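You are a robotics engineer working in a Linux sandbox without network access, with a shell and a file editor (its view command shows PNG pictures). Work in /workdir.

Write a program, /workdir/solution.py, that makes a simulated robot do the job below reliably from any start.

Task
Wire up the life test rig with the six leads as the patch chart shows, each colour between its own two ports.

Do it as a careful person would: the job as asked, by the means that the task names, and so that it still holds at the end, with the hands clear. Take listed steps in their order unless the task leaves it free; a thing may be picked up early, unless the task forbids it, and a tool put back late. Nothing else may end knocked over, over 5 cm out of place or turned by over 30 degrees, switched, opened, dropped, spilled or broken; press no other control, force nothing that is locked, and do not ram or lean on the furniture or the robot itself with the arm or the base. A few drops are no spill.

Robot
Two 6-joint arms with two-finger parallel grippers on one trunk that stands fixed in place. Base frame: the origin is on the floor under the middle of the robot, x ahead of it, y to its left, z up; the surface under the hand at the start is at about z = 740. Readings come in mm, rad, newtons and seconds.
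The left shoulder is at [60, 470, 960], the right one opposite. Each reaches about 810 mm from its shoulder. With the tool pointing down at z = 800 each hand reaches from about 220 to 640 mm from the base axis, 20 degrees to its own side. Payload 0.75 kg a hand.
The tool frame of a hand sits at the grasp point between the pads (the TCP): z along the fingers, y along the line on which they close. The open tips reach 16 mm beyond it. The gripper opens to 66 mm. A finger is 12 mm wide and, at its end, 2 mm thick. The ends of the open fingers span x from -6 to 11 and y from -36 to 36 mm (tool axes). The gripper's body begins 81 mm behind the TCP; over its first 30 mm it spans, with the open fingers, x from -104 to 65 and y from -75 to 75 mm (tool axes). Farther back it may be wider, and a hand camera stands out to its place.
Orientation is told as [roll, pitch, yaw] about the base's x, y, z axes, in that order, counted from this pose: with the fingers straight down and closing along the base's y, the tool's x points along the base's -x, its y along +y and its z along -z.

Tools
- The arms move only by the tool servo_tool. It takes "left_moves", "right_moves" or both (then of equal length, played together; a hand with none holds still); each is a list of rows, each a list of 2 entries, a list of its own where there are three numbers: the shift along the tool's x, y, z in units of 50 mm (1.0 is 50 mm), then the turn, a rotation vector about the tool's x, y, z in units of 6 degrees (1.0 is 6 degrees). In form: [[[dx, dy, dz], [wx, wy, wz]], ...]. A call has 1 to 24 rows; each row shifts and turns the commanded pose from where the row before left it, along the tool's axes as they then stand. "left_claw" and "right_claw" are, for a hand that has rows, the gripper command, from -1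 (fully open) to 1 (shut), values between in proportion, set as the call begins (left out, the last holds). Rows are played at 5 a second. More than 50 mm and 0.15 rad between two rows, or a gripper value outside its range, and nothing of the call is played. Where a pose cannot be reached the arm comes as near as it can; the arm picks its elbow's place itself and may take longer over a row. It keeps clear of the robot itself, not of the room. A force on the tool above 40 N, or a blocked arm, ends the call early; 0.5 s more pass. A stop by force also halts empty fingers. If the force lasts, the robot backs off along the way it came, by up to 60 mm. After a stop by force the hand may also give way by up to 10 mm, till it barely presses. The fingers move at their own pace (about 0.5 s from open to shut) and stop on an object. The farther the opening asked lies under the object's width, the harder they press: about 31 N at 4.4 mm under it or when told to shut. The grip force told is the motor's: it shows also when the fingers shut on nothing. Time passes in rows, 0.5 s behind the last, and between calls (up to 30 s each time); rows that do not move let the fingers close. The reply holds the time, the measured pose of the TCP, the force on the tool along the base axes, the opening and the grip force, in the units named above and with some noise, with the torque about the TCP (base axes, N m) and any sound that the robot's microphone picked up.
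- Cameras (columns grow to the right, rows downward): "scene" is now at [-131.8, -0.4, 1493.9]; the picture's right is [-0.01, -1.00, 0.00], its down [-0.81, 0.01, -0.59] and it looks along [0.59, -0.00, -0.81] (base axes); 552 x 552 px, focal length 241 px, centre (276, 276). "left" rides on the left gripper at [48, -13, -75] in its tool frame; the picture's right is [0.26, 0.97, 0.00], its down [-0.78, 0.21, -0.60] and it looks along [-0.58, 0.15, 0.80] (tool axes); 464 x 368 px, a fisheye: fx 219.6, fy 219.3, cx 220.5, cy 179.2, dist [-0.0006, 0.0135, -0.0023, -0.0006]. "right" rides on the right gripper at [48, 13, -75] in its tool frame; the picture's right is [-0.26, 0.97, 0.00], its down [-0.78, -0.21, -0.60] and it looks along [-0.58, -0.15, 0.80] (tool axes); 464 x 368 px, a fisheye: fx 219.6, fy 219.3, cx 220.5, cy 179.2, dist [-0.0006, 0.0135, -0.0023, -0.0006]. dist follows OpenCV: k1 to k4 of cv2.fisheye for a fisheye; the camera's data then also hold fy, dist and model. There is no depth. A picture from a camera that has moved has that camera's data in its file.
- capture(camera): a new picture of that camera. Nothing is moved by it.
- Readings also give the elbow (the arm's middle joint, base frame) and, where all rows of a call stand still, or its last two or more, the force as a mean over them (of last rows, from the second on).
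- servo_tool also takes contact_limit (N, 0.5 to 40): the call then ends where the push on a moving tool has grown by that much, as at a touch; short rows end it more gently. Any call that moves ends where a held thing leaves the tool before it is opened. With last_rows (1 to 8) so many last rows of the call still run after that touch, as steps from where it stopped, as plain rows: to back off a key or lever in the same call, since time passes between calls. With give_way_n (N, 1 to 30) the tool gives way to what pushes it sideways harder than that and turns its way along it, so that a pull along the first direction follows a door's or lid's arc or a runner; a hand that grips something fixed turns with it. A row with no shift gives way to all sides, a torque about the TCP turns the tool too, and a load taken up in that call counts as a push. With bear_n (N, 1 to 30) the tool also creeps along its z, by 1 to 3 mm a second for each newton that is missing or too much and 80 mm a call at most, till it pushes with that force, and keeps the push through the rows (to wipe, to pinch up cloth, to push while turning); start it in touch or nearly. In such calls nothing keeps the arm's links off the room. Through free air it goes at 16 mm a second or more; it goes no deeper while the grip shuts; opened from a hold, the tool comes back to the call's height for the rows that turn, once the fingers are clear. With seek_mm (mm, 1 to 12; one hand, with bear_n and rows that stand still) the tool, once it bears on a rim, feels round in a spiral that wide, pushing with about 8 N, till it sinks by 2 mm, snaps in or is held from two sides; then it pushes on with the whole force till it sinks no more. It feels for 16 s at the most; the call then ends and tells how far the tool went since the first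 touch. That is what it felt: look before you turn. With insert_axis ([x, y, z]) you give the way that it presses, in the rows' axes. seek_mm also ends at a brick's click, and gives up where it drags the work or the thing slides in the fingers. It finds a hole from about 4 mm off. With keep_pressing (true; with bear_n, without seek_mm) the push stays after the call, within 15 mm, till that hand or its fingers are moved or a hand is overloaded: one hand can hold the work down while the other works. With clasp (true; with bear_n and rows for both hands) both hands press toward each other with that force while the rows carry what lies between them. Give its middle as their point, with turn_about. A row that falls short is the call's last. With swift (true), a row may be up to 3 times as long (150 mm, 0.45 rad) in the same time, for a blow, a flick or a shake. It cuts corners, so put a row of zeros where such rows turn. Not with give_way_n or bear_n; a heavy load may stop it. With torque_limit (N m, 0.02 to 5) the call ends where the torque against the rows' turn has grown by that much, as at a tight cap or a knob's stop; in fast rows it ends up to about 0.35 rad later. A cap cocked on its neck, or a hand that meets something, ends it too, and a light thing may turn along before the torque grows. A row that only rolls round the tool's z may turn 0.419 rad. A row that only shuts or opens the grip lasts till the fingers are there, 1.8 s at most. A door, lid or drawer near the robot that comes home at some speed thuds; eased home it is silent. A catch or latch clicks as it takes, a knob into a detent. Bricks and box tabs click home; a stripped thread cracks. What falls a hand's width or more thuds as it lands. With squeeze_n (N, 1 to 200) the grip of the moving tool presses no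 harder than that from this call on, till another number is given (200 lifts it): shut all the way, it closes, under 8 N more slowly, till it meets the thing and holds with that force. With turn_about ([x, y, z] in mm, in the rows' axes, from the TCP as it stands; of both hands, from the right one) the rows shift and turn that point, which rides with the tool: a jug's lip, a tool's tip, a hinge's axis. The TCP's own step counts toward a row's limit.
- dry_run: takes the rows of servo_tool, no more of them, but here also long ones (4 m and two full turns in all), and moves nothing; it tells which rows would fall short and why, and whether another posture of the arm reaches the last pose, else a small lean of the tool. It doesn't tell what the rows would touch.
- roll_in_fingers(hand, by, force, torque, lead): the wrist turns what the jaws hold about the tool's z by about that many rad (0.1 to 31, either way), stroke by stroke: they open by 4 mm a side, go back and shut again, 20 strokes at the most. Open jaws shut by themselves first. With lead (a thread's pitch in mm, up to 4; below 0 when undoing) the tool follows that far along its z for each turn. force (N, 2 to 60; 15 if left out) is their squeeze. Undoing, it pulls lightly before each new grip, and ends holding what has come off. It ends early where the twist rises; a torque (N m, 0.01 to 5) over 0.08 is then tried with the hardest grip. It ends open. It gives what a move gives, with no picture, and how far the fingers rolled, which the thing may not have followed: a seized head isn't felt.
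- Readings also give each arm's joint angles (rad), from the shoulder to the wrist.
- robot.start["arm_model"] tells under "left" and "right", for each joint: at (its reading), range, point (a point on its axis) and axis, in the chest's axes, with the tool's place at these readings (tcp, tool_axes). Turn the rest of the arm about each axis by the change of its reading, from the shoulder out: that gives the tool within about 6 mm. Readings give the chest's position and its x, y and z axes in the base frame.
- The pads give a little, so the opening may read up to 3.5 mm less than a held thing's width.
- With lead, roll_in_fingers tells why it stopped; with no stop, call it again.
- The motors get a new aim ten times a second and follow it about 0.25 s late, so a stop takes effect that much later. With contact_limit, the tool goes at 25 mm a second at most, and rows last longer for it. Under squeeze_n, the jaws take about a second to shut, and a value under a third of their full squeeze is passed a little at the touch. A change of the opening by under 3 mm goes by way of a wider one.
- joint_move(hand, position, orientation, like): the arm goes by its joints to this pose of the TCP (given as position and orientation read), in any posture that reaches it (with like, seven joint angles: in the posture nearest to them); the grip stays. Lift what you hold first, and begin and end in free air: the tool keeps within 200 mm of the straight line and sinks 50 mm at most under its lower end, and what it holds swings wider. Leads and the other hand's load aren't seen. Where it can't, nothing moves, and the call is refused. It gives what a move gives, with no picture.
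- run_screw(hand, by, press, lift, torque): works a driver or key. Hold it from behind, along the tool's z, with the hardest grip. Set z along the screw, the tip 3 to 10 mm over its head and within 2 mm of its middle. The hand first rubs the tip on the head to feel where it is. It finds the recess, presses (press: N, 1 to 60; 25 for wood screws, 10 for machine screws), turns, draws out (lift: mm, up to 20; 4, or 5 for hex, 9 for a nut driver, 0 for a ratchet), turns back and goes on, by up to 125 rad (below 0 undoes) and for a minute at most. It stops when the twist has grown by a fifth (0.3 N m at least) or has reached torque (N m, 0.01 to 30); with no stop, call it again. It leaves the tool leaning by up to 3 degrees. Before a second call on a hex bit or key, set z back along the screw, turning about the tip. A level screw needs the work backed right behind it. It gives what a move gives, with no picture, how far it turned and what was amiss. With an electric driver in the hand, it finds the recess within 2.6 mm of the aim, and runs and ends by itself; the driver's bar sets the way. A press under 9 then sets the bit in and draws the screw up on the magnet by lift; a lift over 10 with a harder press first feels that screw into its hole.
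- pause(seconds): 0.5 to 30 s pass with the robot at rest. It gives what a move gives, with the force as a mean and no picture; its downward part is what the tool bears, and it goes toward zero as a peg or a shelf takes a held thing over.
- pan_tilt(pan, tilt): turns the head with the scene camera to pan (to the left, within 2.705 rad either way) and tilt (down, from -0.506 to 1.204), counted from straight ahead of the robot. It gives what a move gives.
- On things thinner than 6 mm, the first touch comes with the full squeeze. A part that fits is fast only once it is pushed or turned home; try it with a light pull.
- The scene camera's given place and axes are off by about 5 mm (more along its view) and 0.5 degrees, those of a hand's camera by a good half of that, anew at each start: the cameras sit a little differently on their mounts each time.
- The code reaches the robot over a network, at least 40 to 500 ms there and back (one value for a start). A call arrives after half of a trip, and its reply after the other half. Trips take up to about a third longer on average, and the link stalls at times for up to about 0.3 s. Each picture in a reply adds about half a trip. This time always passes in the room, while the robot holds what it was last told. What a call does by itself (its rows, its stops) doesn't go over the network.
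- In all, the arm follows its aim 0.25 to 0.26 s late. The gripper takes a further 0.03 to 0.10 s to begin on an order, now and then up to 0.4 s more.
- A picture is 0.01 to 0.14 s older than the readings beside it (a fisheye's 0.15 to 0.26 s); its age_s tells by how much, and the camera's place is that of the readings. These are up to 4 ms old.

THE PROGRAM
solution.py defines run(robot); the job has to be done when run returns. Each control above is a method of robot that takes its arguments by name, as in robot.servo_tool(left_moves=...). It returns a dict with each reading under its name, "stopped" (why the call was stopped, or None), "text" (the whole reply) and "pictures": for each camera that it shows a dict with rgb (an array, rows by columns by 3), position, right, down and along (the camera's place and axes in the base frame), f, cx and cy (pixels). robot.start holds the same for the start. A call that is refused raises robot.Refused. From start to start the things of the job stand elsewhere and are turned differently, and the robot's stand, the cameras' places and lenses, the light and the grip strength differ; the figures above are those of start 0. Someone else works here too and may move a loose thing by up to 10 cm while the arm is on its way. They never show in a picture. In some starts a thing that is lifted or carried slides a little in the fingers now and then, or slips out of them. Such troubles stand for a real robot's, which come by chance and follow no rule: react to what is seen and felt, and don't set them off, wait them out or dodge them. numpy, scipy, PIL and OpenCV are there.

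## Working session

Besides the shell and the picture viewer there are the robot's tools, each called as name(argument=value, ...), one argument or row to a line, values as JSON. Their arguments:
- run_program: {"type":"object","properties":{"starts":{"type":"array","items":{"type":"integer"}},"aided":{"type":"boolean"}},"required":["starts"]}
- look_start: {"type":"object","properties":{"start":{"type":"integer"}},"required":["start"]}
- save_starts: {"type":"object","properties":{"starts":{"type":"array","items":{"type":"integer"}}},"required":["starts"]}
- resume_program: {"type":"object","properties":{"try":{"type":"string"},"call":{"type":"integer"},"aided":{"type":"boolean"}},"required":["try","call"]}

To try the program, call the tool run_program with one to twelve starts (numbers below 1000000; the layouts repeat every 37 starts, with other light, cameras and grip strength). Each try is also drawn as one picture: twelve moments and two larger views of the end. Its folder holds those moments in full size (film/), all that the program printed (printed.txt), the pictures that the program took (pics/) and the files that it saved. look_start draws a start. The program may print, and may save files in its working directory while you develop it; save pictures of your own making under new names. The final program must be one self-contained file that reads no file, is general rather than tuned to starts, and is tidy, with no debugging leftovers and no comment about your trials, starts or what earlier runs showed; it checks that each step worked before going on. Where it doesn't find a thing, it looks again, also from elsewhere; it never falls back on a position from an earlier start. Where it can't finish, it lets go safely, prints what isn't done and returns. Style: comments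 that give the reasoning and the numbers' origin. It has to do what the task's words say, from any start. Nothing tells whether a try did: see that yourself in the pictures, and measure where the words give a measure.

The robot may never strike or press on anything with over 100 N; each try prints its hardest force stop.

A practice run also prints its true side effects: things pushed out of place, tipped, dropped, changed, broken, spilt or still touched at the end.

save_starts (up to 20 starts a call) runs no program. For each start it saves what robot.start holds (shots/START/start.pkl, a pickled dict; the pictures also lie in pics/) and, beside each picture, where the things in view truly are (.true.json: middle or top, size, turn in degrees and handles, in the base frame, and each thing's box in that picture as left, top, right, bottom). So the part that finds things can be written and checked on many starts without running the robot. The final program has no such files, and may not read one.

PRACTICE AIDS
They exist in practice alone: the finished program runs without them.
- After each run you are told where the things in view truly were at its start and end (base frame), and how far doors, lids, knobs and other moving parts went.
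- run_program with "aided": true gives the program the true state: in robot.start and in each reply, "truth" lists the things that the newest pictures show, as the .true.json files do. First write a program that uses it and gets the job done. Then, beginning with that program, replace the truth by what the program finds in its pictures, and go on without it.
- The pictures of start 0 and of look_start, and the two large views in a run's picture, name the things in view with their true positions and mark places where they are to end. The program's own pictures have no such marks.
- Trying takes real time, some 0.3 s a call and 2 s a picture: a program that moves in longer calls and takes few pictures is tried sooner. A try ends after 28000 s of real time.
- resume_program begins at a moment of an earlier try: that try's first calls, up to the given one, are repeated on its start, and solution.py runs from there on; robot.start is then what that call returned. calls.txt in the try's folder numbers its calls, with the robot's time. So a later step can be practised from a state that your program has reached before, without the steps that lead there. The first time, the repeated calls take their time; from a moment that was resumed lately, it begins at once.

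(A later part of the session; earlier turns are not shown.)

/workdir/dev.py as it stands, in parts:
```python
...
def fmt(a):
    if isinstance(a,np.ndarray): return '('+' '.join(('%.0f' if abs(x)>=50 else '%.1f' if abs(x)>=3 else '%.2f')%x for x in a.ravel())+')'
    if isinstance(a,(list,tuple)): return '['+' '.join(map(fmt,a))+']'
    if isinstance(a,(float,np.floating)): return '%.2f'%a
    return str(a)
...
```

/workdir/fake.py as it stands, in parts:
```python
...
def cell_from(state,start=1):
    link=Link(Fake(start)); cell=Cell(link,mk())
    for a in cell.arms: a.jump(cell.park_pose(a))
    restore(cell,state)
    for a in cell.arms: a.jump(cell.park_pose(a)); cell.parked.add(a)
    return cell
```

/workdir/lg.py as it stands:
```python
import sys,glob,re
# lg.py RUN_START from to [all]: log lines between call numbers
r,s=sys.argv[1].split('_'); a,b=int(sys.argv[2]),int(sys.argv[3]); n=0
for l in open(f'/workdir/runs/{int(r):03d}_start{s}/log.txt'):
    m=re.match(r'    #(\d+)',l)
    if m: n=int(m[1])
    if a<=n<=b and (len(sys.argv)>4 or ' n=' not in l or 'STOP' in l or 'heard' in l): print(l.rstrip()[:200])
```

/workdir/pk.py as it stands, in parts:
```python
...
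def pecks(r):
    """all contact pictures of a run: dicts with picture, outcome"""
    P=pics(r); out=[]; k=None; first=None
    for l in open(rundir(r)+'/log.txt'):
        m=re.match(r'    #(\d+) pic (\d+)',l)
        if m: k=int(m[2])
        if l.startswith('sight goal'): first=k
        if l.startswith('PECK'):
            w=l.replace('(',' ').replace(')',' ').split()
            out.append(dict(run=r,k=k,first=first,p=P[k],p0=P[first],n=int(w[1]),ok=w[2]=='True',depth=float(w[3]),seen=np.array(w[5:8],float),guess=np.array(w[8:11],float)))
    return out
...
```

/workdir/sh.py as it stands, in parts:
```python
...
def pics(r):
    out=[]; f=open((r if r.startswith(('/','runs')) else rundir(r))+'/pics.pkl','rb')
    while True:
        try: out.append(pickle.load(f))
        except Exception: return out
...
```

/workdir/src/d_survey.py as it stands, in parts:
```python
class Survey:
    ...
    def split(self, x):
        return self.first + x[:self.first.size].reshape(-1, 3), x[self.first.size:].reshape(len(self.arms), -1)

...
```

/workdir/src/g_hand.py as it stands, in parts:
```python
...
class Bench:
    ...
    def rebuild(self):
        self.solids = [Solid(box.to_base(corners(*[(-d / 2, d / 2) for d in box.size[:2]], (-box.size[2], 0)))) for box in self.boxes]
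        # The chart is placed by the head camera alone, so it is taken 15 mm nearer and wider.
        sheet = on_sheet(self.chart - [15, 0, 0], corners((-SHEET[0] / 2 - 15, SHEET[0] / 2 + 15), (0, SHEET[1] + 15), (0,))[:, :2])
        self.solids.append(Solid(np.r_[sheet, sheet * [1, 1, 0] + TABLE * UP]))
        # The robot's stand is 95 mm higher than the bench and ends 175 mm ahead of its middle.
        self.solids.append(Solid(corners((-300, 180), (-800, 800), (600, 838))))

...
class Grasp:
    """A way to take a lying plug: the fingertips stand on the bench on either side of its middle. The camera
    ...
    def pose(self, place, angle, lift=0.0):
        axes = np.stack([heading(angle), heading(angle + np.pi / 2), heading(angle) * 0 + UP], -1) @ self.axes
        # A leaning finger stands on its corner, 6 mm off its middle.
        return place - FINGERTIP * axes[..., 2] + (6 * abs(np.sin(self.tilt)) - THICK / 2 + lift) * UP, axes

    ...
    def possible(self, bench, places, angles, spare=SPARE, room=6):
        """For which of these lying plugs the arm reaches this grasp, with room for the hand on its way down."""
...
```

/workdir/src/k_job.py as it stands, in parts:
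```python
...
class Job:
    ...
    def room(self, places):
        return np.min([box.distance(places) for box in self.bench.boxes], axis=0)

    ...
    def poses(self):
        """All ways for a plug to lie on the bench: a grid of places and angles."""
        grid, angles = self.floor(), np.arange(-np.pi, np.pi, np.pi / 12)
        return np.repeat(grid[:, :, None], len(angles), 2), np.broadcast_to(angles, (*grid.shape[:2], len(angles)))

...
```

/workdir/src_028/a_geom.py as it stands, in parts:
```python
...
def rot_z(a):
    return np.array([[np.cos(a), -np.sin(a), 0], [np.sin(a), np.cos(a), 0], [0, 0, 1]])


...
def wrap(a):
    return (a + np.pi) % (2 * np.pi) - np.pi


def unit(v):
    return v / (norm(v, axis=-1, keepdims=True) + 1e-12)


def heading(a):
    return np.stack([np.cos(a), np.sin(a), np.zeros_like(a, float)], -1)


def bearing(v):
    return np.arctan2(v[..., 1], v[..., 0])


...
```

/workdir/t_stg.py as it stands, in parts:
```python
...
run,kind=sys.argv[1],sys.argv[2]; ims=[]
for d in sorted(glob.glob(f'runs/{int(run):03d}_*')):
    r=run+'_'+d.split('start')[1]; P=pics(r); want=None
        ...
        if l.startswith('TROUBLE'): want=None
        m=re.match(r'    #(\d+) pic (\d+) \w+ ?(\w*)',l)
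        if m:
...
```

View /workdir/v/a.png

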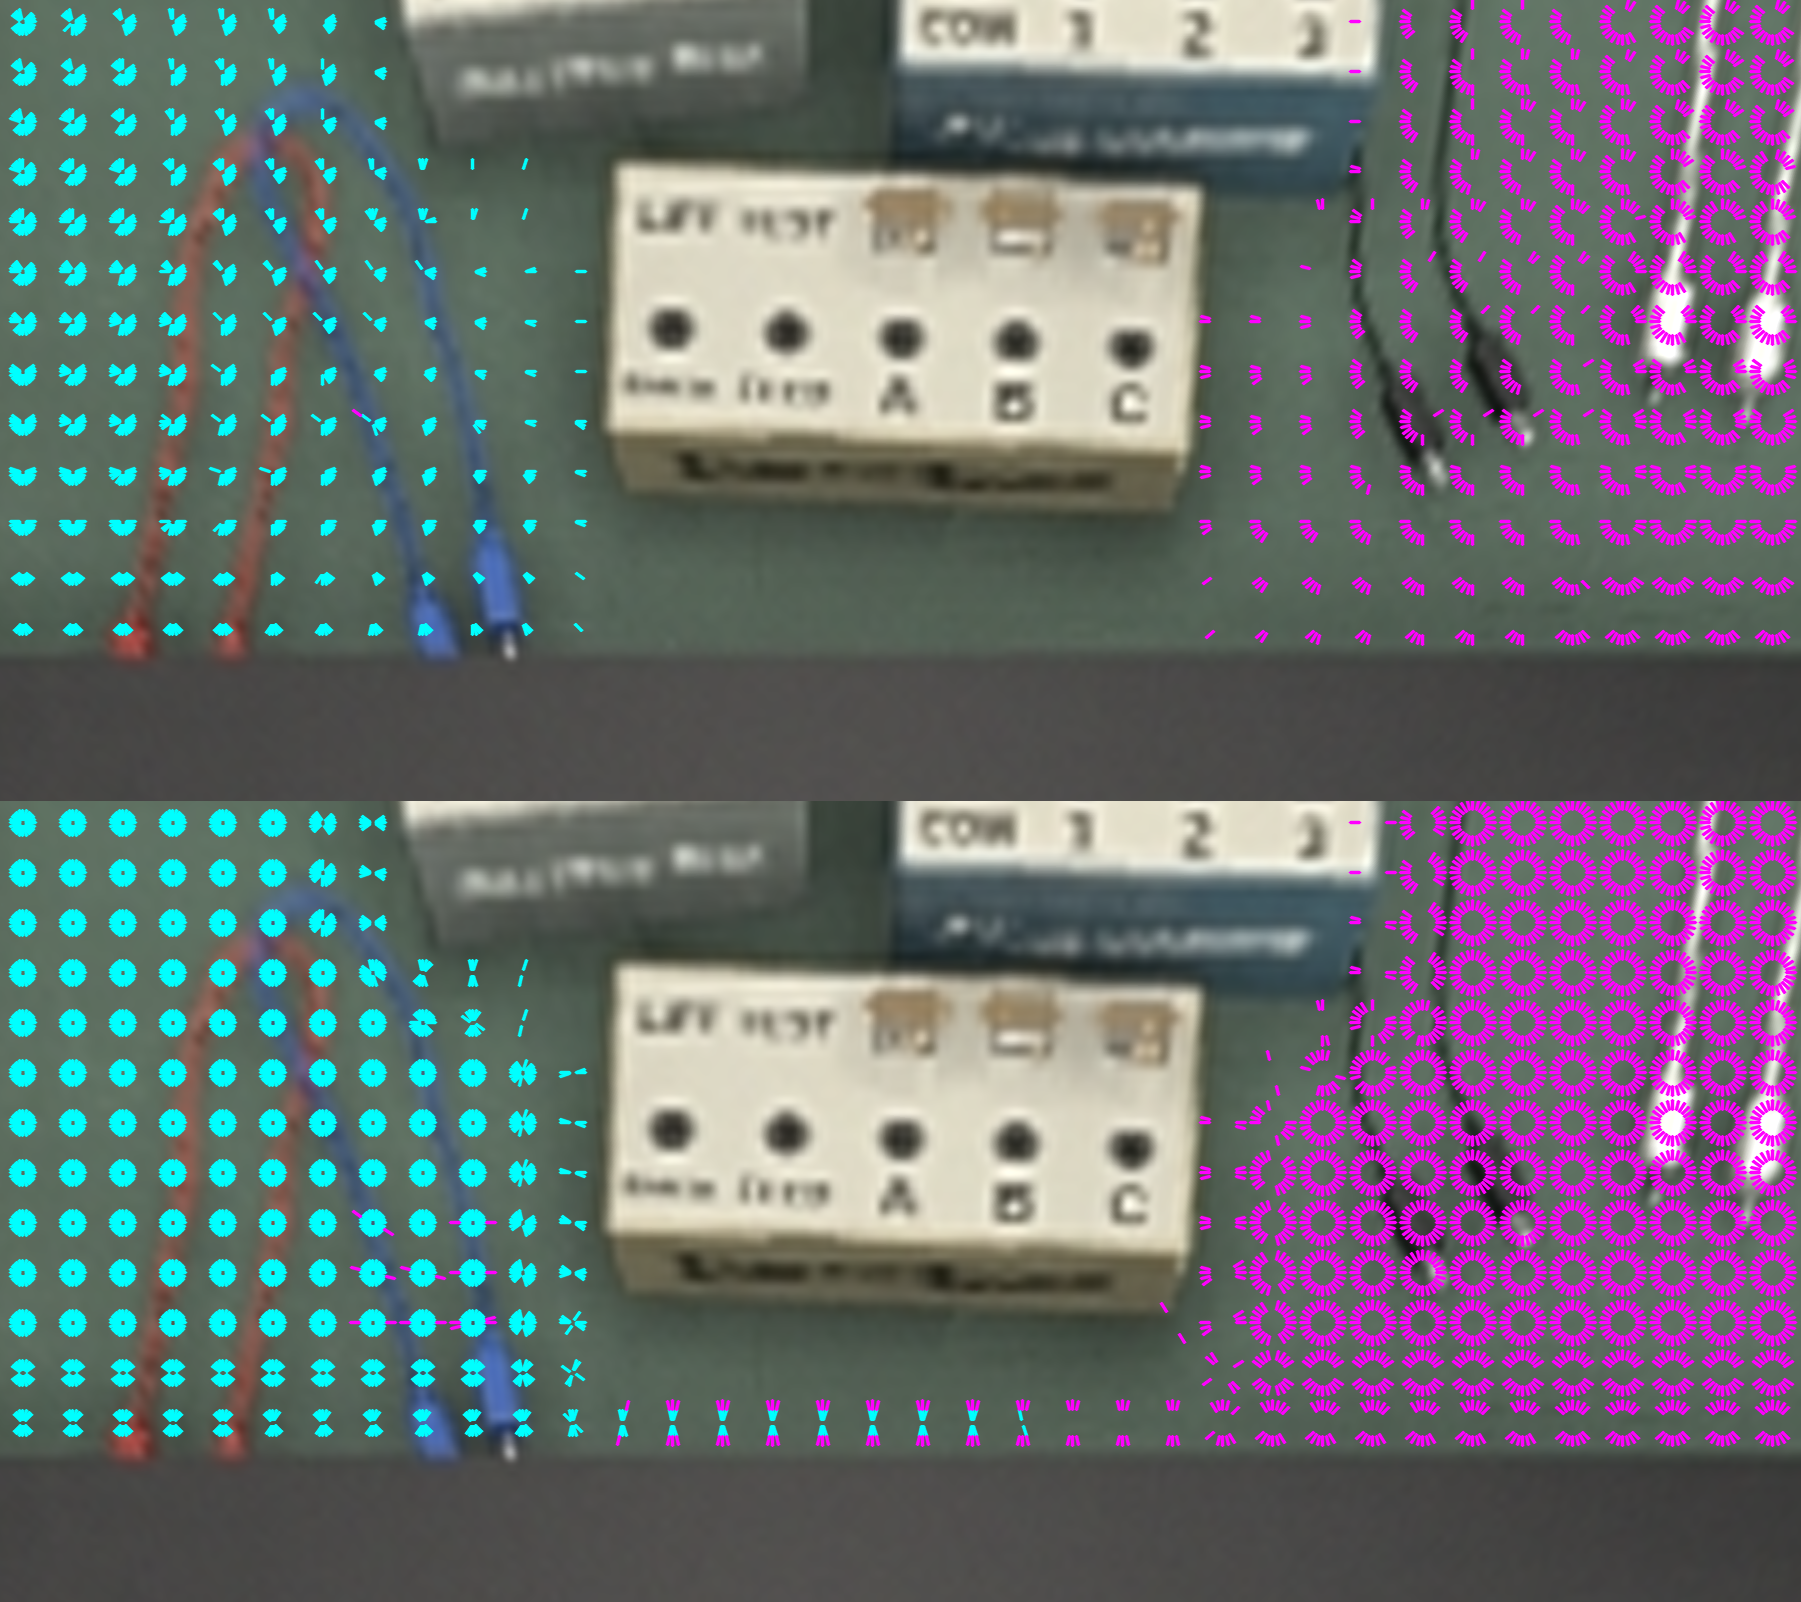

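```bash
cd /workdir && cat > st_land.py <<'EOF'
from pk import *
run=sys.argv[1]
num=lambda l:[float(x) for x in re.findall(r'-?\d+\.?\d*',l)]
for d in sorted(glob.glob(f'runs/{int(run):03d}_*')):
    r=run+'_'+d.split('start')[1]; P=pics(r); land=None
    for l in open(d+'/log.txt'):
        if l.startswith('plan'):
            w=l.split(); col=w[1]; side=w[6]; laid=None if w[-1]=='None' else num(l[l.index('['):]); land=None
        if l.startswith('land at'): land=num(l); hangs=[]
        if l.startswith('hang') and land: hangs.append(num(l)[-5:])
        if l.startswith('TROUBLE'): land=None
        m=re.match(r'    #(\d+) pic (\d+) \w+ ?(\w*)',l)
        if m and land and (m[3]=='laid' or m[3] in('inspect','')):
            for k in range(int(m[2]),min(int(m[2])+2,len(P))):
                T=P[k]['truth']; T=T['things'] if isinstance(T,dict) else T
                pl=[t for t in T if t['name']==col+' plug' and t['centre'][2]<770 and (laid is None or norm(np.subtract(t['centre'][:2],laid[:2]))>30)]
                if pl: break
            if pl:
                c=np.array(pl[0]['centre'][:2]); sh=np.array([60,470 if side=='left' else -470])
                if laid: e=np.array(land[:2]); b=np.array(laid[:2])-150*heading(laid[2])[:2]; u=unit(e-b)
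                else: e=np.array(land[3:5]); u=unit(np.array(land[:2])-e)
                a=rad(pl[0]['yaw']+90)
                print(r,m[2],col,side[0],'stage' if laid else 'port ','plan',fmt(e),'reach %.0f'%norm(e-sh),'err out/side',fmt(np.array([(c-e)@u,u[0]*(c-e)[1]-u[1]*(c-e)[0]])),'radial %.0f'%((c-e)@unit(e-sh)),'ang %.2f'%((a-bearing(u)+np.pi/2)%np.pi-np.pi/2),'tail z %.2f astray %.0f'%(hangs[-1][2],hangs[-1][4]) if hangs else '')
            land=None
EOF
python st_land.py 31
```

```text
31_39 14 black r stage plan (580 -307) reach 545 err out/side (-31.2 6.9) radial -2 ang 0.23 tail z 0.50 astray 0
31_39 19 black l stage plan (288 -104) reach 618 err out/side (-57 6.0) radial -51 ang -0.05 tail z 0.52 astray 0
31_39 28 black l port  plan (488 426) reach 430 err out/side (-29.4 25.0) radial -20 ang 0.28 tail z 0.46 astray 0
31_39 60 yellow l stage plan (288 396) reach 240 err out/side (-117 84) radial -44 ang 0.31 tail z -0.96 astray 0
31_39 65 yellow r stage plan (579 -346) reach 534 err out/side (-33.8 18.0) radial -1 ang -0.09 tail z 0.18 astray 0
31_39 74 yellow r port  plan (328 -274) reach 332 err out/side (21.7 -3.4) radial -22 ang -0.44 tail z 0.29 astray 0
31_39 85 blue l stage plan (469 323) reach 435 err out/side (-34.5 -15.8) radial 23 ang -0.64 tail z -0.35 astray 0
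31_39 90 blue r stage plan (266 127) reach 632 err out/side (-41.6 32.4) radial -52 ang 0.11 tail z 0.24 astray 0
31_39 99 blue r port  plan (328 -314) reach 310 err out/side (-53 13.0) radial 54 ang -0.67 tail z 0.29 astray 0
31_39 134 red l port  plan (448 426) reach 390 err out/side (-54 13.2) radial 4 ang 0.32 tail z 0.46 astray 0
31_39 148 green r stage plan (580 -307) reach 545 err out/side (-28.7 -7.8) radial -15 ang 0.23 tail z 0.50 astray 0
31_39 153 green l stage plan (288 -98) reach 612 err out/side (-151 0.50) radial -136 ang -0.39 tail z 0.52 astray 0
31_39 162 green l port  plan (348 426) reach 291 err out/side (-73 14.6) radial 40 ang -0.02 tail z 0.46 astray 0
31_41 14 black r stage plan (405 -382) reach 356 err out/side (-80 -23.9) radial -36 ang 0.67 tail z -0.96 astray 0
31_41 19 black l stage plan (617 438) reach 558 err out/side (-11.1 34.0) radial -23 ang 1.50 tail z -0.99 astray 0
31_41 28 black l port  plan (493 381) reach 442 err out/side (-47.6 -15.8) radial 29 ang -1.28 tail z 0.37 astray 0
31_41 49 white l stage plan (332 265) reach 341 err out/side (-540 -103) radial 326 ang -1.49 tail z -0.75 astray 0
31_41 82 yellow l stage plan (340 345) reach 307 err out/side (-83 -3.4) radial 22 ang -0.10 tail z -0.87 astray 0
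31_41 87 yellow r stage plan (617 -395) reach 562 err out/side (-43.7 -1.32) radial -40 ang -0.02 tail z -0.99 astray 0
31_41 96 yellow r port  plan (373 -359) reach 332 err out/side (-30.4 -8.5) radial 16 ang -0.06 tail z 0.37 astray 0
31_41 107 blue l stage plan (389 288) reach 376 err out/side (-58 29.0) radial -23 ang 0.14 tail z -0.87 astray 0
31_41 112 blue r stage plan (624 -366) reach 574 err out/side (-51 4.5) radial -32 ang 0.42 tail z 0.48 astray 0
31_41 121 blue r port  plan (353 -359) reach 313 err out/side (-79 1.66) radial 67 ang -0.21 tail z 0.37 astray 0
31_41 141 red l port  plan (393 361) reach 350 err out/side (-25.5 -14.6) radial 28 ang -1.43 tail z 0.29 astray 0
31_41 155 green r stage plan (405 -362) reach 362 err out/side (-107 -6.9) radial -17 ang 0.04 tail z -0.96 astray 0
31_41 160 green l stage plan (617 438) reach 558 err out/side (-112 -28.0) radial -94 ang -0.28 tail z -0.99 astray 0
31_41 169 green l port  plan (353 381) reach 306 err out/side (-2.64 -22.2) radial 16 ang 0.27 tail z 0.37 astray 0
31_44 23 black l port  plan (331 281) reach 330 err out/side (-25.1 -22.2) radial 32 ang 0.43 tail z 0.05 astray 0
31_44 41 white r port  plan (291 -359) reach 256 err out/side (-18.5 27.4) radial 31 ang 0.11 tail z 0.29 astray 0
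31_44 52 yellow l stage plan (538 370) reach 488 err out/side (-42.0 -11.7) radial 2 ang 0.08 tail z 0.30 astray 0
31_44 57 yellow l stage plan (269 -219) reach 720 err out/side (-84 -13.6) radial -85 ang -0.13 tail z 0.97 astray 0
31_44 62 yellow l stage plan (538 370) reach 488 err out/side (-28.8 9.8) radial -16 ang -0.25 tail z 0.30 astray 0
31_44 67 yellow l stage plan (269 -219) reach 720 err out/side (-84 -7.3) radial -85 ang -0.21 tail z 0.97 astray 0
31_44 72 yellow l stage plan (538 370) reach 488 err out/side (-34.9 15.9) radial -23 ang -0.23 tail z 0.30 astray 0
31_44 77 yellow l stage plan (269 -219) reach 720 err out/side (-85 -6.1) radial -85 ang -0.14 tail z 0.97 astray 0
31_44 82 yellow l stage plan (538 370) reach 488 err out/side (-44.1 21.5) radial -31 ang -0.23 tail z 0.30 astray 0
31_44 87 yellow l stage plan (269 -219) reach 720 err out/side (-79 -4.4) radial -79 ang -0.09 tail z 0.97 astray 0
31_44 92 yellow l stage plan (538 370) reach 488 err out/side (-55 14.2) radial -26 ang -0.28 tail z 0.30 astray 0
31_44 97 yellow l stage plan (269 -219) reach 720 err out/side (-85 -4.1) radial -85 ang -0.06 tail z 0.97 astray 0
31_44 102 yellow l stage plan (538 370) reach 488 err out/side (-52 16.8) radial -28 ang -0.25 tail z 0.30 astray 0
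31_44 107 yellow l stage plan (269 -219) reach 720 err out/side (-94 -7.3) radial -94 ang -0.06 tail z 0.97 astray 0
31_44 113 blue l stage plan (538 370) reach 488 err out/side (-54 1.67) radial -14 ang 0.28 tail z 0.30 astray 0
31_44 118 blue l stage plan (538 370) reach 488 err out/side (-144 -13.4) radial -19 ang -1.38 tail z 0.30 astray 0
31_44 128 blue l stage plan (538 370) reach 488 err out/side (-74 22.9) radial -39 ang 0.68 tail z 0.30 astray 0
31_44 133 blue l stage plan (269 -219) reach 720 err out/side (-71 -26.5) radial -73 ang -0.58 tail z 0.97 astray 0
31_44 138 blue l stage plan (538 370) reach 488 err out/side (-37.4 33.4) radial -41 ang -0.32 tail z 0.35 astray 0
31_44 143 blue r stage plan (228 32.9) reach 530 err out/side (-63 21.4) radial -63 ang -1.46 tail z -0.69 astray 0
31_44 152 blue r port  plan (291 -379) reach 248 err out/side (-76 -39.2) radial 44 ang -0.09 tail z 0.22 astray 0
31_44 172 red l port  plan (371 341) reach 337 err out/side (15.8 9.8) radial -18 ang 0.56 tail z 0.37 astray 0
31_45 14 black r stage plan (592 -304) reach 557 err out/side (-63 -21.1) radial -37 ang 0.58 tail z 0.33 astray 0
31_45 19 black l stage plan (283 -99) reach 611 err out/side (-151 1.13) radial -132 ang 0.44 tail z 0.31 astray 0
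31_45 28 black l port  plan (320 368) reach 279 err out/side (-87 -16.6) radial 84 ang -0.10 tail z 0.29 astray 0
31_45 66 yellow l stage plan (347 331) reach 319 err out/side (-44.3 12.5) radial -1 ang -0.10 tail z -0.87 astray 0
31_45 75 yellow r port  plan (320 -292) reach 315 err out/side (-30.6 0.26) radial 29 ang -0.19 tail z 0.29 astray 0
31_45 87 blue l stage plan (308 330) reach 285 err out/side (-98 18.7) radial 19 ang 0.12 tail z -0.75 astray 0
31_45 92 blue r stage plan (280 132) reach 641 err out/side (-122 -11.4) radial -107 ang -0.48 tail z 0.36 astray 0
31_45 101 blue r port  plan (340 -312) reach 322 err out/side (-28.8 18.4) radial 34 ang -0.33 tail z 0.29 astray 0
31_45 116 red l port  plan (400 428) reach 343 err out/side (-26.4 45.3) radial -25 ang -0.07 tail z -0.75 astray 0
31_45 127 green r stage plan (597 -325) reach 556 err out/side (-68 3.7) radial -53 ang -0.14 tail z -0.96 astray 0
31_45 132 green r stage plan (597 -325) reach 556 err out/side (-69 3.3) radial -54 ang -0.12 tail z -0.96 astray 0
31_45 137 green r stage plan (489 -344) reach 447 err out/side (-53 -10.6) radial -45 ang -0.33 tail z -0.90 astray 0
31_45 142 green l stage plan (300 -96) reach 615 err out/side (-40.2 1.48) radial -35 ang 0.05 tail z 0.38 astray 0
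31_45 152 green l port  plan (340 408) reach 287 err out/side (-17.7 34.6) radial -4 ang -0.07 tail z -0.02 astray 0
```

```bash
cd /workdir && cat > st_lay.py <<'EOF'
from pk import *
num=lambda l:[float(x) for x in re.findall(r'-?\d+\.?\d*',l)]
R={True:[],False:[]}
for run in sys.argv[1:]:
  for d in sorted(glob.glob(f'runs/{int(run):03d}_*')):
    laid=None; ins={}
    for l in open(d+'/log.txt'):
        if l.startswith('plan'):
            w=l.split(); col=w[1]; laid=None if w[-1]=='None' else num(l[l.index('['):]); free=not ins.get(col)
        if l.startswith('PECK') and 'True' in l: ins[col]=1
        if l.startswith('TROUBLE'): laid=None
        if l.startswith('inspect') and laid:
            v=np.array(num(l)[3:]).reshape(-1,4)
            if len(v):
                p=v[norm(v[:,:2]-laid[:2],axis=1).argmin()]; e=(p[:2]-laid[:2])@rot_z(laid[2])[:2,:2]
                R[free].append([*e,wrap(p[2]-laid[2])])
            else: R[free].append([99,99,3])
            laid=None
for k,v in R.items():
    v=np.array(v); print('free' if k else 'tied',len(v),'median',np.median(v,0),'|.| 50/75/90',np.percentile(np.abs(v),[50,75,90],axis=0).T); print(np.sort(np.abs(v[:,2])).round(2))
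EOF
python st_lay.py 31
```

```text
free 47 median [ 2.8  -0.85  0.02] |.| 50/75/90 [[ 4.97  8.25 12.98]
 [ 4.27  6.01 11.58]
 [ 0.13  0.34  0.61]]
[0.   0.   0.01 0.01 0.02 0.02 0.02 0.03 0.05 0.05 0.05 0.05 0.05 0.06 0.06 0.06 0.07 0.08 0.08 0.09 0.09 0.11 0.13 0.13 0.13 0.14 0.15 0.19 0.21 0.24 0.27 0.27 0.28 0.29 0.31 0.37 0.38 0.4  0.46 0.48 0.58 0.61 0.61 0.96 0.96 1.58 2.54]
tied 12 median [-4.72  1.43 -0.02] |.| 50/75/90 [[ 4.92  7.78 10.33]
 [ 4.82  7.53  9.29]
 [ 0.24  0.3   0.34]]
[0.02 0.04 0.05 0.08 0.19 0.22 0.25 0.26 0.29 0.33 0.34 0.39]
```

```bash
cd /workdir && cat > t_relay.py <<'EOF'
from fake import *
import sys
s=44; st=sorted(glob.glob(f'runs/028_start{s}/state*.pkl'),key=lambda f:int(f.split('state')[-1][:-4]))[0]
cell=cell_from(st,1); job=Job(cell); P0=[b.pose.copy() for b in cell.bench.boxes]; c0=cell.bench.chart.copy()
TILTS=(10,-10,25,-25,37,-37)
for dx,dy in [(0,-60),(0,-30),(0,0),(0,15),(0,30),(0,45),(0,60),(0,100),(20,30),(30,30)]:
    for b,p in zip(cell.bench.boxes,P0): b.pose=p+[dx,dy,0]
    cell.bench.chart=c0+[dx,dy,0]; cell.front=187.5+dx; cell.bench.rebuild()
    places,turns=job.poses(); tips=places+29*heading(turns); room=np.minimum(job.room(places),job.room(tips))
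    free=(room>18)&(tips[...,0]>cell.front+25)&(np.abs(places[...,1])<300)&(places[...,0]<420)
    out=f'{dx} {dy}'
    for tilts in (TILTS,TILTS+(-45,)):
      F={}
      for arm in cell.arms:
        for sp,rm in((SPARE,8),(SPARE/3,1)):
            f=np.zeros(turns.shape,bool); w=(np.abs(places[...,1])<320)&(places[...,0]<440)
            for t in(0,np.pi):
                for ti in tilts:
                    u=w&~f; f[u]=Grasp(arm,t,rad(ti)).possible(cell.bench,places[u],turns[u],sp,rm)
            F[arm.side,rm]=f
      for g,t in(('left','right'),('right','left')):
        ch=ndimage.gaussian_filter(F[t,1]*1.,(.45,.45,1.2),mode=('nearest','nearest','wrap'))*free*F[g,8]; k=np.unravel_index(ch.argmax(),ch.shape)
        out+=f' | {g[0]}>{t[0]} {ch.max():.2f} at {fmt(places[k][:2])} {turns[k]:.1f}'
    print(out,flush=True)
EOF
time python t_relay.py
```

```text
0 -60 | l>r 1.00 at (291 101) -1.8 | r>l 1.00 at (351 161) -2.1 | l>r 1.00 at (291 101) -1.8 | r>l 1.00 at (371 161) -2.4
0 -30 | l>r 0.97 at (311 131) -2.1 | r>l 1.00 at (331 171) -2.1 | l>r 0.97 at (311 131) -2.1 | r>l 1.00 at (351 151) -2.4
0 0 | l>r 0.92 at (231 20.8) 0.0 | r>l 1.00 at (311 181) -2.1 | l>r 0.92 at (231 20.8) 0.0 | r>l 1.00 at (311 181) -2.1
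0 15 | l>r 0.92 at (231 15.8) 0.0 | r>l 0.92 at (231 76) 0.0 | l>r 0.92 at (231 15.8) 0.0 | r>l 0.98 at (271 196) -1.6
0 30 | l>r 0.98 at (271 -189) -1.6 | r>l 0.92 at (231 71) 0.0 | l>r 0.98 at (271 -189) -1.6 | r>l 0.92 at (231 71) 0.0
0 45 | l>r 0.98 at (271 -174) -1.6 | r>l 0.92 at (231 66) 0.0 | l>r 0.98 at (271 -174) -1.6 | r>l 0.92 at (231 66) 0.0
0 60 | l>r 1.00 at (311 -179) -1.0 | r>l 0.92 at (231 61) 0.0 | l>r 1.00 at (311 -179) -1.0 | r>l 0.92 at (231 61) 0.0
0 100 | l>r 1.00 at (331 -159) -1.3 | r>l 1.00 at (311 -119) -1.0 | l>r 1.00 at (351 -159) -1.0 | r>l 1.00 at (311 -119) -1.0
20 30 | l>r 1.00 at (251 30.8) 0.0 | r>l 1.00 at (251 51) 0.0 | l>r 1.00 at (251 30.8) 0.0 | r>l 1.00 at (251 51) 0.0
30 30 | l>r 1.00 at (261 10.8) 0.0 | r>l 1.00 at (261 51) 0.0 | l>r 1.00 at (261 10.8) 0.0 | r>l 1.00 at (261 51) 0.0
real	4m19.966s
user	3m52.550s
sys	0m26.437s
```

```bash
cd /workdir && python lg.py 31_39 518 622 | grep -v "^    #.* pic.*hang" | cut -c1-160; python lg.py 31_39 788 900 | cut -c1-160
```

```text
== red
    #520 pic 105 scene
scene red [[(261 301) -2.42 0.74] [(271 289) -2.76 0.73] [(443 410) 0.18 0.71] [(400 399) -2.82 0.64] [(449 376) 0.55 0.62]]
    #523 pic 106 left inspect
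inspect left (261 301 746) [[(261 298) -2.48 0.84] [(274 284) -2.63 0.83] [(345 323) 0.52 0.58] [(320 345) 0.70 0.51]]
plan red lead in battery POS left (261 298) -2.48 0.65 None
    #526 pic 107 left hover
hover [[(-0.31 1.48) -0.00 0.92]]
gaps (inf inf) False
    #529 [854.2] l n=3 (263 301 768) F (-3.0 4.0 6.0) op 27.60 STOP stopped in row 3 (left hand): the force on the tool passed its limit at 40 N (the readings a
touch (-0.49 2.15 9.8)
    #534 pic 108 left hover
hover [[(-0.01 -0.28) -0.00 0.90]]
gaps (inf inf) True
    #537 [863.0] l n=3 (266 300 768) F (-3.0 2.00 6.0) op 27.70 STOP stopped in row 3 (left hand): the force on the tool passed its limit at 40 N (the readings 
touch (-1.91 3.4 10.1)
    #542 pic 109 left hover
hover [[(-0.72 1.64) -0.00 0.91]]
gaps (inf inf) False
    #545 [871.9] l n=3 (264 302 768) F (-2.00 4.0 7.0) op 28.40 STOP stopped in row 3 (left hand): the force on the tool passed its limit at 40 N (the readings 
touch (-1.11 2.63 9.8)
    #550 pic 110 left hover
hover [[(0.20 -0.01) -0.03 0.87]]
gaps (inf inf) True
    #553 [880.3] l n=3 (265 300 768) F (-2.00 3.0 6.0) op 27.90 STOP stopped in row 3 (left hand): the force on the tool passed its limit at 40 N (the readings 
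touch (-0.76 2.86 10.2)
TROUBLE the fingers do not get down beside the plug
== red
    #557 pic 111 scene
scene red [[(263 301) -2.49 0.78] [(276 284) -2.70 0.77] [(442 410) 0.20 0.75] [(453 383) 0.66 0.63] [(399 399) -2.82 0.59]]
    #560 pic 112 left inspect
inspect left (442 410 746) [[(384 341) -2.61 0.66] [(384 388) -2.61 0.64] [(433 410) 0.34 0.62] [(449 376) 0.54 0.59]]
plan red lead in battery POS left (384 341) -2.61 0.65 None
    #563 pic 113 left hover
hover []
TROUBLE the plug is gone
== red
    #565 pic 114 scene
scene red [[(276 284) -2.70 0.78] [(263 301) -2.50 0.78] [(442 411) 0.22 0.74] [(455 386) 0.74 0.63] [(399 399) -2.82 0.61]]
    #568 pic 115 left inspect
inspect left (442 411 746) [[(376 337) -2.60 0.67] [(378 384) -2.60 0.65] [(433 410) 0.34 0.62] [(448 377) 0.54 0.57]]
plan red lead in battery POS left (378 384) -2.60 0.65 None
    #571 pic 116 left hover
hover [[(19.1 8.3) 3.12 0.49] [(-25.2 -0.21) -0.20 0.45]]
    #575 pic 117 left hover
hover [[(19.5 9.3) -3.14 0.47]]
    #579 pic 118 left hover
hover [[(18.2 8.9) 3.14 0.49] [(-25.0 -0.26) -0.18 0.46]]
    #583 pic 119 left hover
hover [[(18.1 9.1) -3.14 0.49]]
    #587 pic 120 left hover
hover [[(20.1 9.4) 3.14 0.49]]
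    #591 pic 121 left hover
hover [[(19.5 9.5) -3.14 0.46]]
TROUBLE the fingers do not get down beside the plug
== red
    #594 pic 122 scene
scene red [[(263 301) -2.50 0.78] [(276 284) -2.69 0.78] [(442 411) 0.21 0.75] [(453 384) 0.67 0.62] [(399 399) -2.83 0.59]]
    #597 pic 123 left inspect
inspect left (442 411 746) [[(378 339) -2.60 0.67] [(379 385) -2.60 0.65] [(433 410) 0.34 0.62] [(448 377) 0.54 0.59]]
plan red lead in battery POS left (433 410) 0.34 0.65 None
    #601 pic 124 left hover
hover [[(6.5 -3.2) -0.17 0.56]]
gaps (inf inf) False
touch (1.77 0.09 -1.93)
TROUBLE the fingers closed to 1.7 mm, not on a plug
== red
    #611 pic 125 scene
scene red [[(261 301) -2.53 0.83] [(282 288) -2.58 0.83] [(448 410) 0.22 0.76] [(451 375) 0.53 0.63] [(406 353) -2.78 0.60]]
    #614 pic 126 left inspect
inspect left (261 301 746) [[(282 284) -2.61 0.96] [(260 297) -2.53 0.90] [(313 336) 0.70 0.51] [(346 351) -2.46 0.47]]
plan red lead in battery POS left (282 284) -2.61 0.65 None
    #617 pic 127 left hover
hover [[(-0.13 0.04) -0.02 0.95]]
gaps (inf inf) False
touch (-1.66 2.00 -2.60)
    #788 pic 161 left green
sight goal (-0.07 -0.96 0.09) tip (26.8 -1.87 29.4) -0.00 4.66 off (0.06 0.54 -14.4)
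standing -0.30
== green
    #793 pic 162 left inspect
inspect left (348 426 746) [[(384 356) -1.17 0.67]]
plan green lead in sample EARTH left (384 356) -1.17 0.65 None
    #796 pic 163 left hover
hover [[(0.26 3.1) -2.91 0.88]]
TROUBLE the plug lies otherwise than it seemed
== green
    #798 pic 164 scene
scene green [[(386 357) 2.25 0.81] [(450 225) -1.40 0.63]]
    #801 pic 165 left inspect
inspect left (386 357 746) [[(387 357) 2.16 0.92] [(415 309) -1.04 0.45]]
staging 8.43
plan green lead in sample EARTH left (387 357) 2.16 0.17 [(368 426) 2.09 left]
    #804 pic 166 left hover
hover [[(0.77 -0.92) -0.02 0.92]]
gaps (inf inf) False
touch (-1.93 1.28 -1.14)
touch (1.13 -0.44 -0.84)
    #817 pic 167 scene laid
== green
    #820 pic 168 left inspect
inspect left (368 426 746) [[(368 424) 2.13 0.96] [(400 371) -1.04 0.55]]
plan green lead in sample EARTH left (368 424) 2.13 0.65 None
    #823 pic 169 left hover
hover [[(1.90 -0.05) -0.01 0.95]]
gaps (inf inf) False
touch (-2.34 -1.76 -2.29)
    #831 pic 170 left grip
grip (28.7 -0.00 29.8) (27.4 -1.72 28.9) 0.01 3.80 11.70
insert (-1.15 0.43 2.22 1.67 0.79 -2.57)
    #835 pic 171 left green
sight goal (1.67 -0.96 -0.69) tip (28.4 -2.17 28.9) 0.04 4.18 off (2.22 -17.9 21.1)
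  miss (-2.59 1.09) 21.15
  miss (-0.15 0.28) 14.77
  entry (0.77 -11.5 1.32)
    #839 pic 172 left green
sight goal (0.53 -1.13 -0.07) tip (28.5 -2.01 29.0) 0.04 4.88 off (1.83 -10.7 0.37)
FEEL 0.86
sight goal (0.53 -1.13 -0.07) tip (28.3 -1.93 29.8) 0.04 4.78 off (2.60 -10.6 0.08)
  miss (2.76 -9.2) -0.00
  miss (-0.09 -0.03) 15.12
  entry (0.33 0.28 2.58)
  push 6.00 (0.94 3.2 -0.04)
  push 9.00 (0.76 3.5 -0.67)
  push 12.00 (0.85 3.7 -0.90)
PECK 0 False 0.90 seen (0.34 0.26 2.58) (0.00 0.00 0.00) 0
  miss (2.07 4.8) -0.90
  miss (-0.83 0.18) 14.30
  miss (0.82 -0.74) 15.23
  miss (0.32 -0.14) 14.20
  entry (0.46 -0.87 2.80)
  push 6.00 (0.34 0.59 1.71)
  push 9.00 (-0.19 1.49 -0.62)
  push 12.00 (0.19 2.15 -1.20)
PECK 0 False 1.20 seen (0.41 -0.89 2.80) (1.00 -0.00 0.00) 0
  miss (1.96 3.2) -1.20
  miss (-0.27 -0.17) 14.53
  entry (-0.84 -1.11 3.5)
  push 6.00 (-1.51 1.52 1.57)
  push 9.00 (-2.53 3.2 -0.74)
  push 12.00 (-2.35 3.4 -0.91)
PECK 0 False 0.91 seen (-0.91 -1.06 3.5) (1.50 0.00 0.00) 0
  miss (-2.12 15.5) -0.91
  miss (-0.31 1.44) 7.35
  entry (-0.12 -10.2 0.70)
    #860 pic 173 left green
sight goal (0.79 -1.18 -0.04) tip (28.5 -1.85 29.4) 0.07 5.28 off (-1.10 -10.0 0.57)
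FEEL 1.31
sight goal (0.79 -1.18 -0.04) tip (28.2 -1.75 30.6) 0.07 5.12 off (0.09 -9.8 0.09)
  miss (1.79 -8.6) -0.00
  miss (1.02 2.34) 16.08
  miss (0.19 -1.08) 15.56
  miss (1.10 0.10) 15.35
  entry (-0.05 -1.81 3.5)
  push 6.00 (-0.67 -0.30 2.66)
PECK 0 False -2.66 seen (-0.14 -1.81 3.5) (1.50 -0.25 0.00) 0
  pull (2.86 -0.14 22.8)
  miss (6.3 10.0) 22.77
  miss (0.89 0.38) 17.90
  entry (-5.7 -2.74 4.6)
  swept (9.8 16.3 3.7)
  miss (8.8 11.3) 13.48
  miss (0.59 -1.73) 16.70
  miss (-0.30 -0.50) 15.54
  entry (2.24 6.1 5.1)
  swept (-13.3 -8.1 2.83)
  miss (-6.3 -6.7) 14.40
  miss (0.93 -1.84) 15.67
  miss (0.10 -0.83) 14.53
  entry (-6.5 -1.37 3.5)
  swept (7.1 -12.6 0.21)
    #883 pic 174 left green
sight goal (1.50 -1.13 -0.72) tip (28.9 -1.96 29.2) 0.13 4.65 off (9.0 -17.8 15.7)
  miss (5.9 -0.35) 15.74
  miss (0.18 -1.02) 13.00
  entry (0.24 -11.6 1.36)
    #887 pic 175 left green
sight goal (0.48 -1.11 0.12) tip (28.6 -2.11 29.7) 0.10 4.85 off (1.72 -11.4 0.19)
FEEL 0.46
sight goal (0.48 -1.11 0.12) tip (28.2 -2.12 30.0) 0.07 4.87 off (2.16 -11.4 0.39)
  miss (4.5 -10.1) -0.00
  miss (-0.12 -0.07) 14.92
  entry (-0.73 -0.36 3.8)
  push 6.00 (-1.95 2.21 1.62)
  push 9.00 (-2.28 3.3 -1.60)
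  push 12.00 (-1.46 3.4 -1.94)
PECK 0 False 1.94 seen (-0.74 -0.33 3.8) (1.50 -0.25 0.00) 0
  miss (-3.0 4.1) -1.94
  miss (-1.48 -0.30) 14.24
  miss (0.28 0.12) 14.54
  entry (3.3 -1.05 4.1)
  push 6.00 (3.0 0.41 2.74)
PECK 0 False -2.74 seen (3.3 -1.08 4.1) (-2.00 0.00 0.00) 0
  pull (5.1 -0.43 21.2)
  miss (9.2 9.1) 21.21
  miss (1.66 0.08) 16.36
  miss (0.16 -0.76) 15.52
```

```bash
cd /workdir && python sh.py 1 4 31_39 105 106 107 112 113 116 162 163 171:176 31_45 -9 -8 -7
```

```text
(no output)
```

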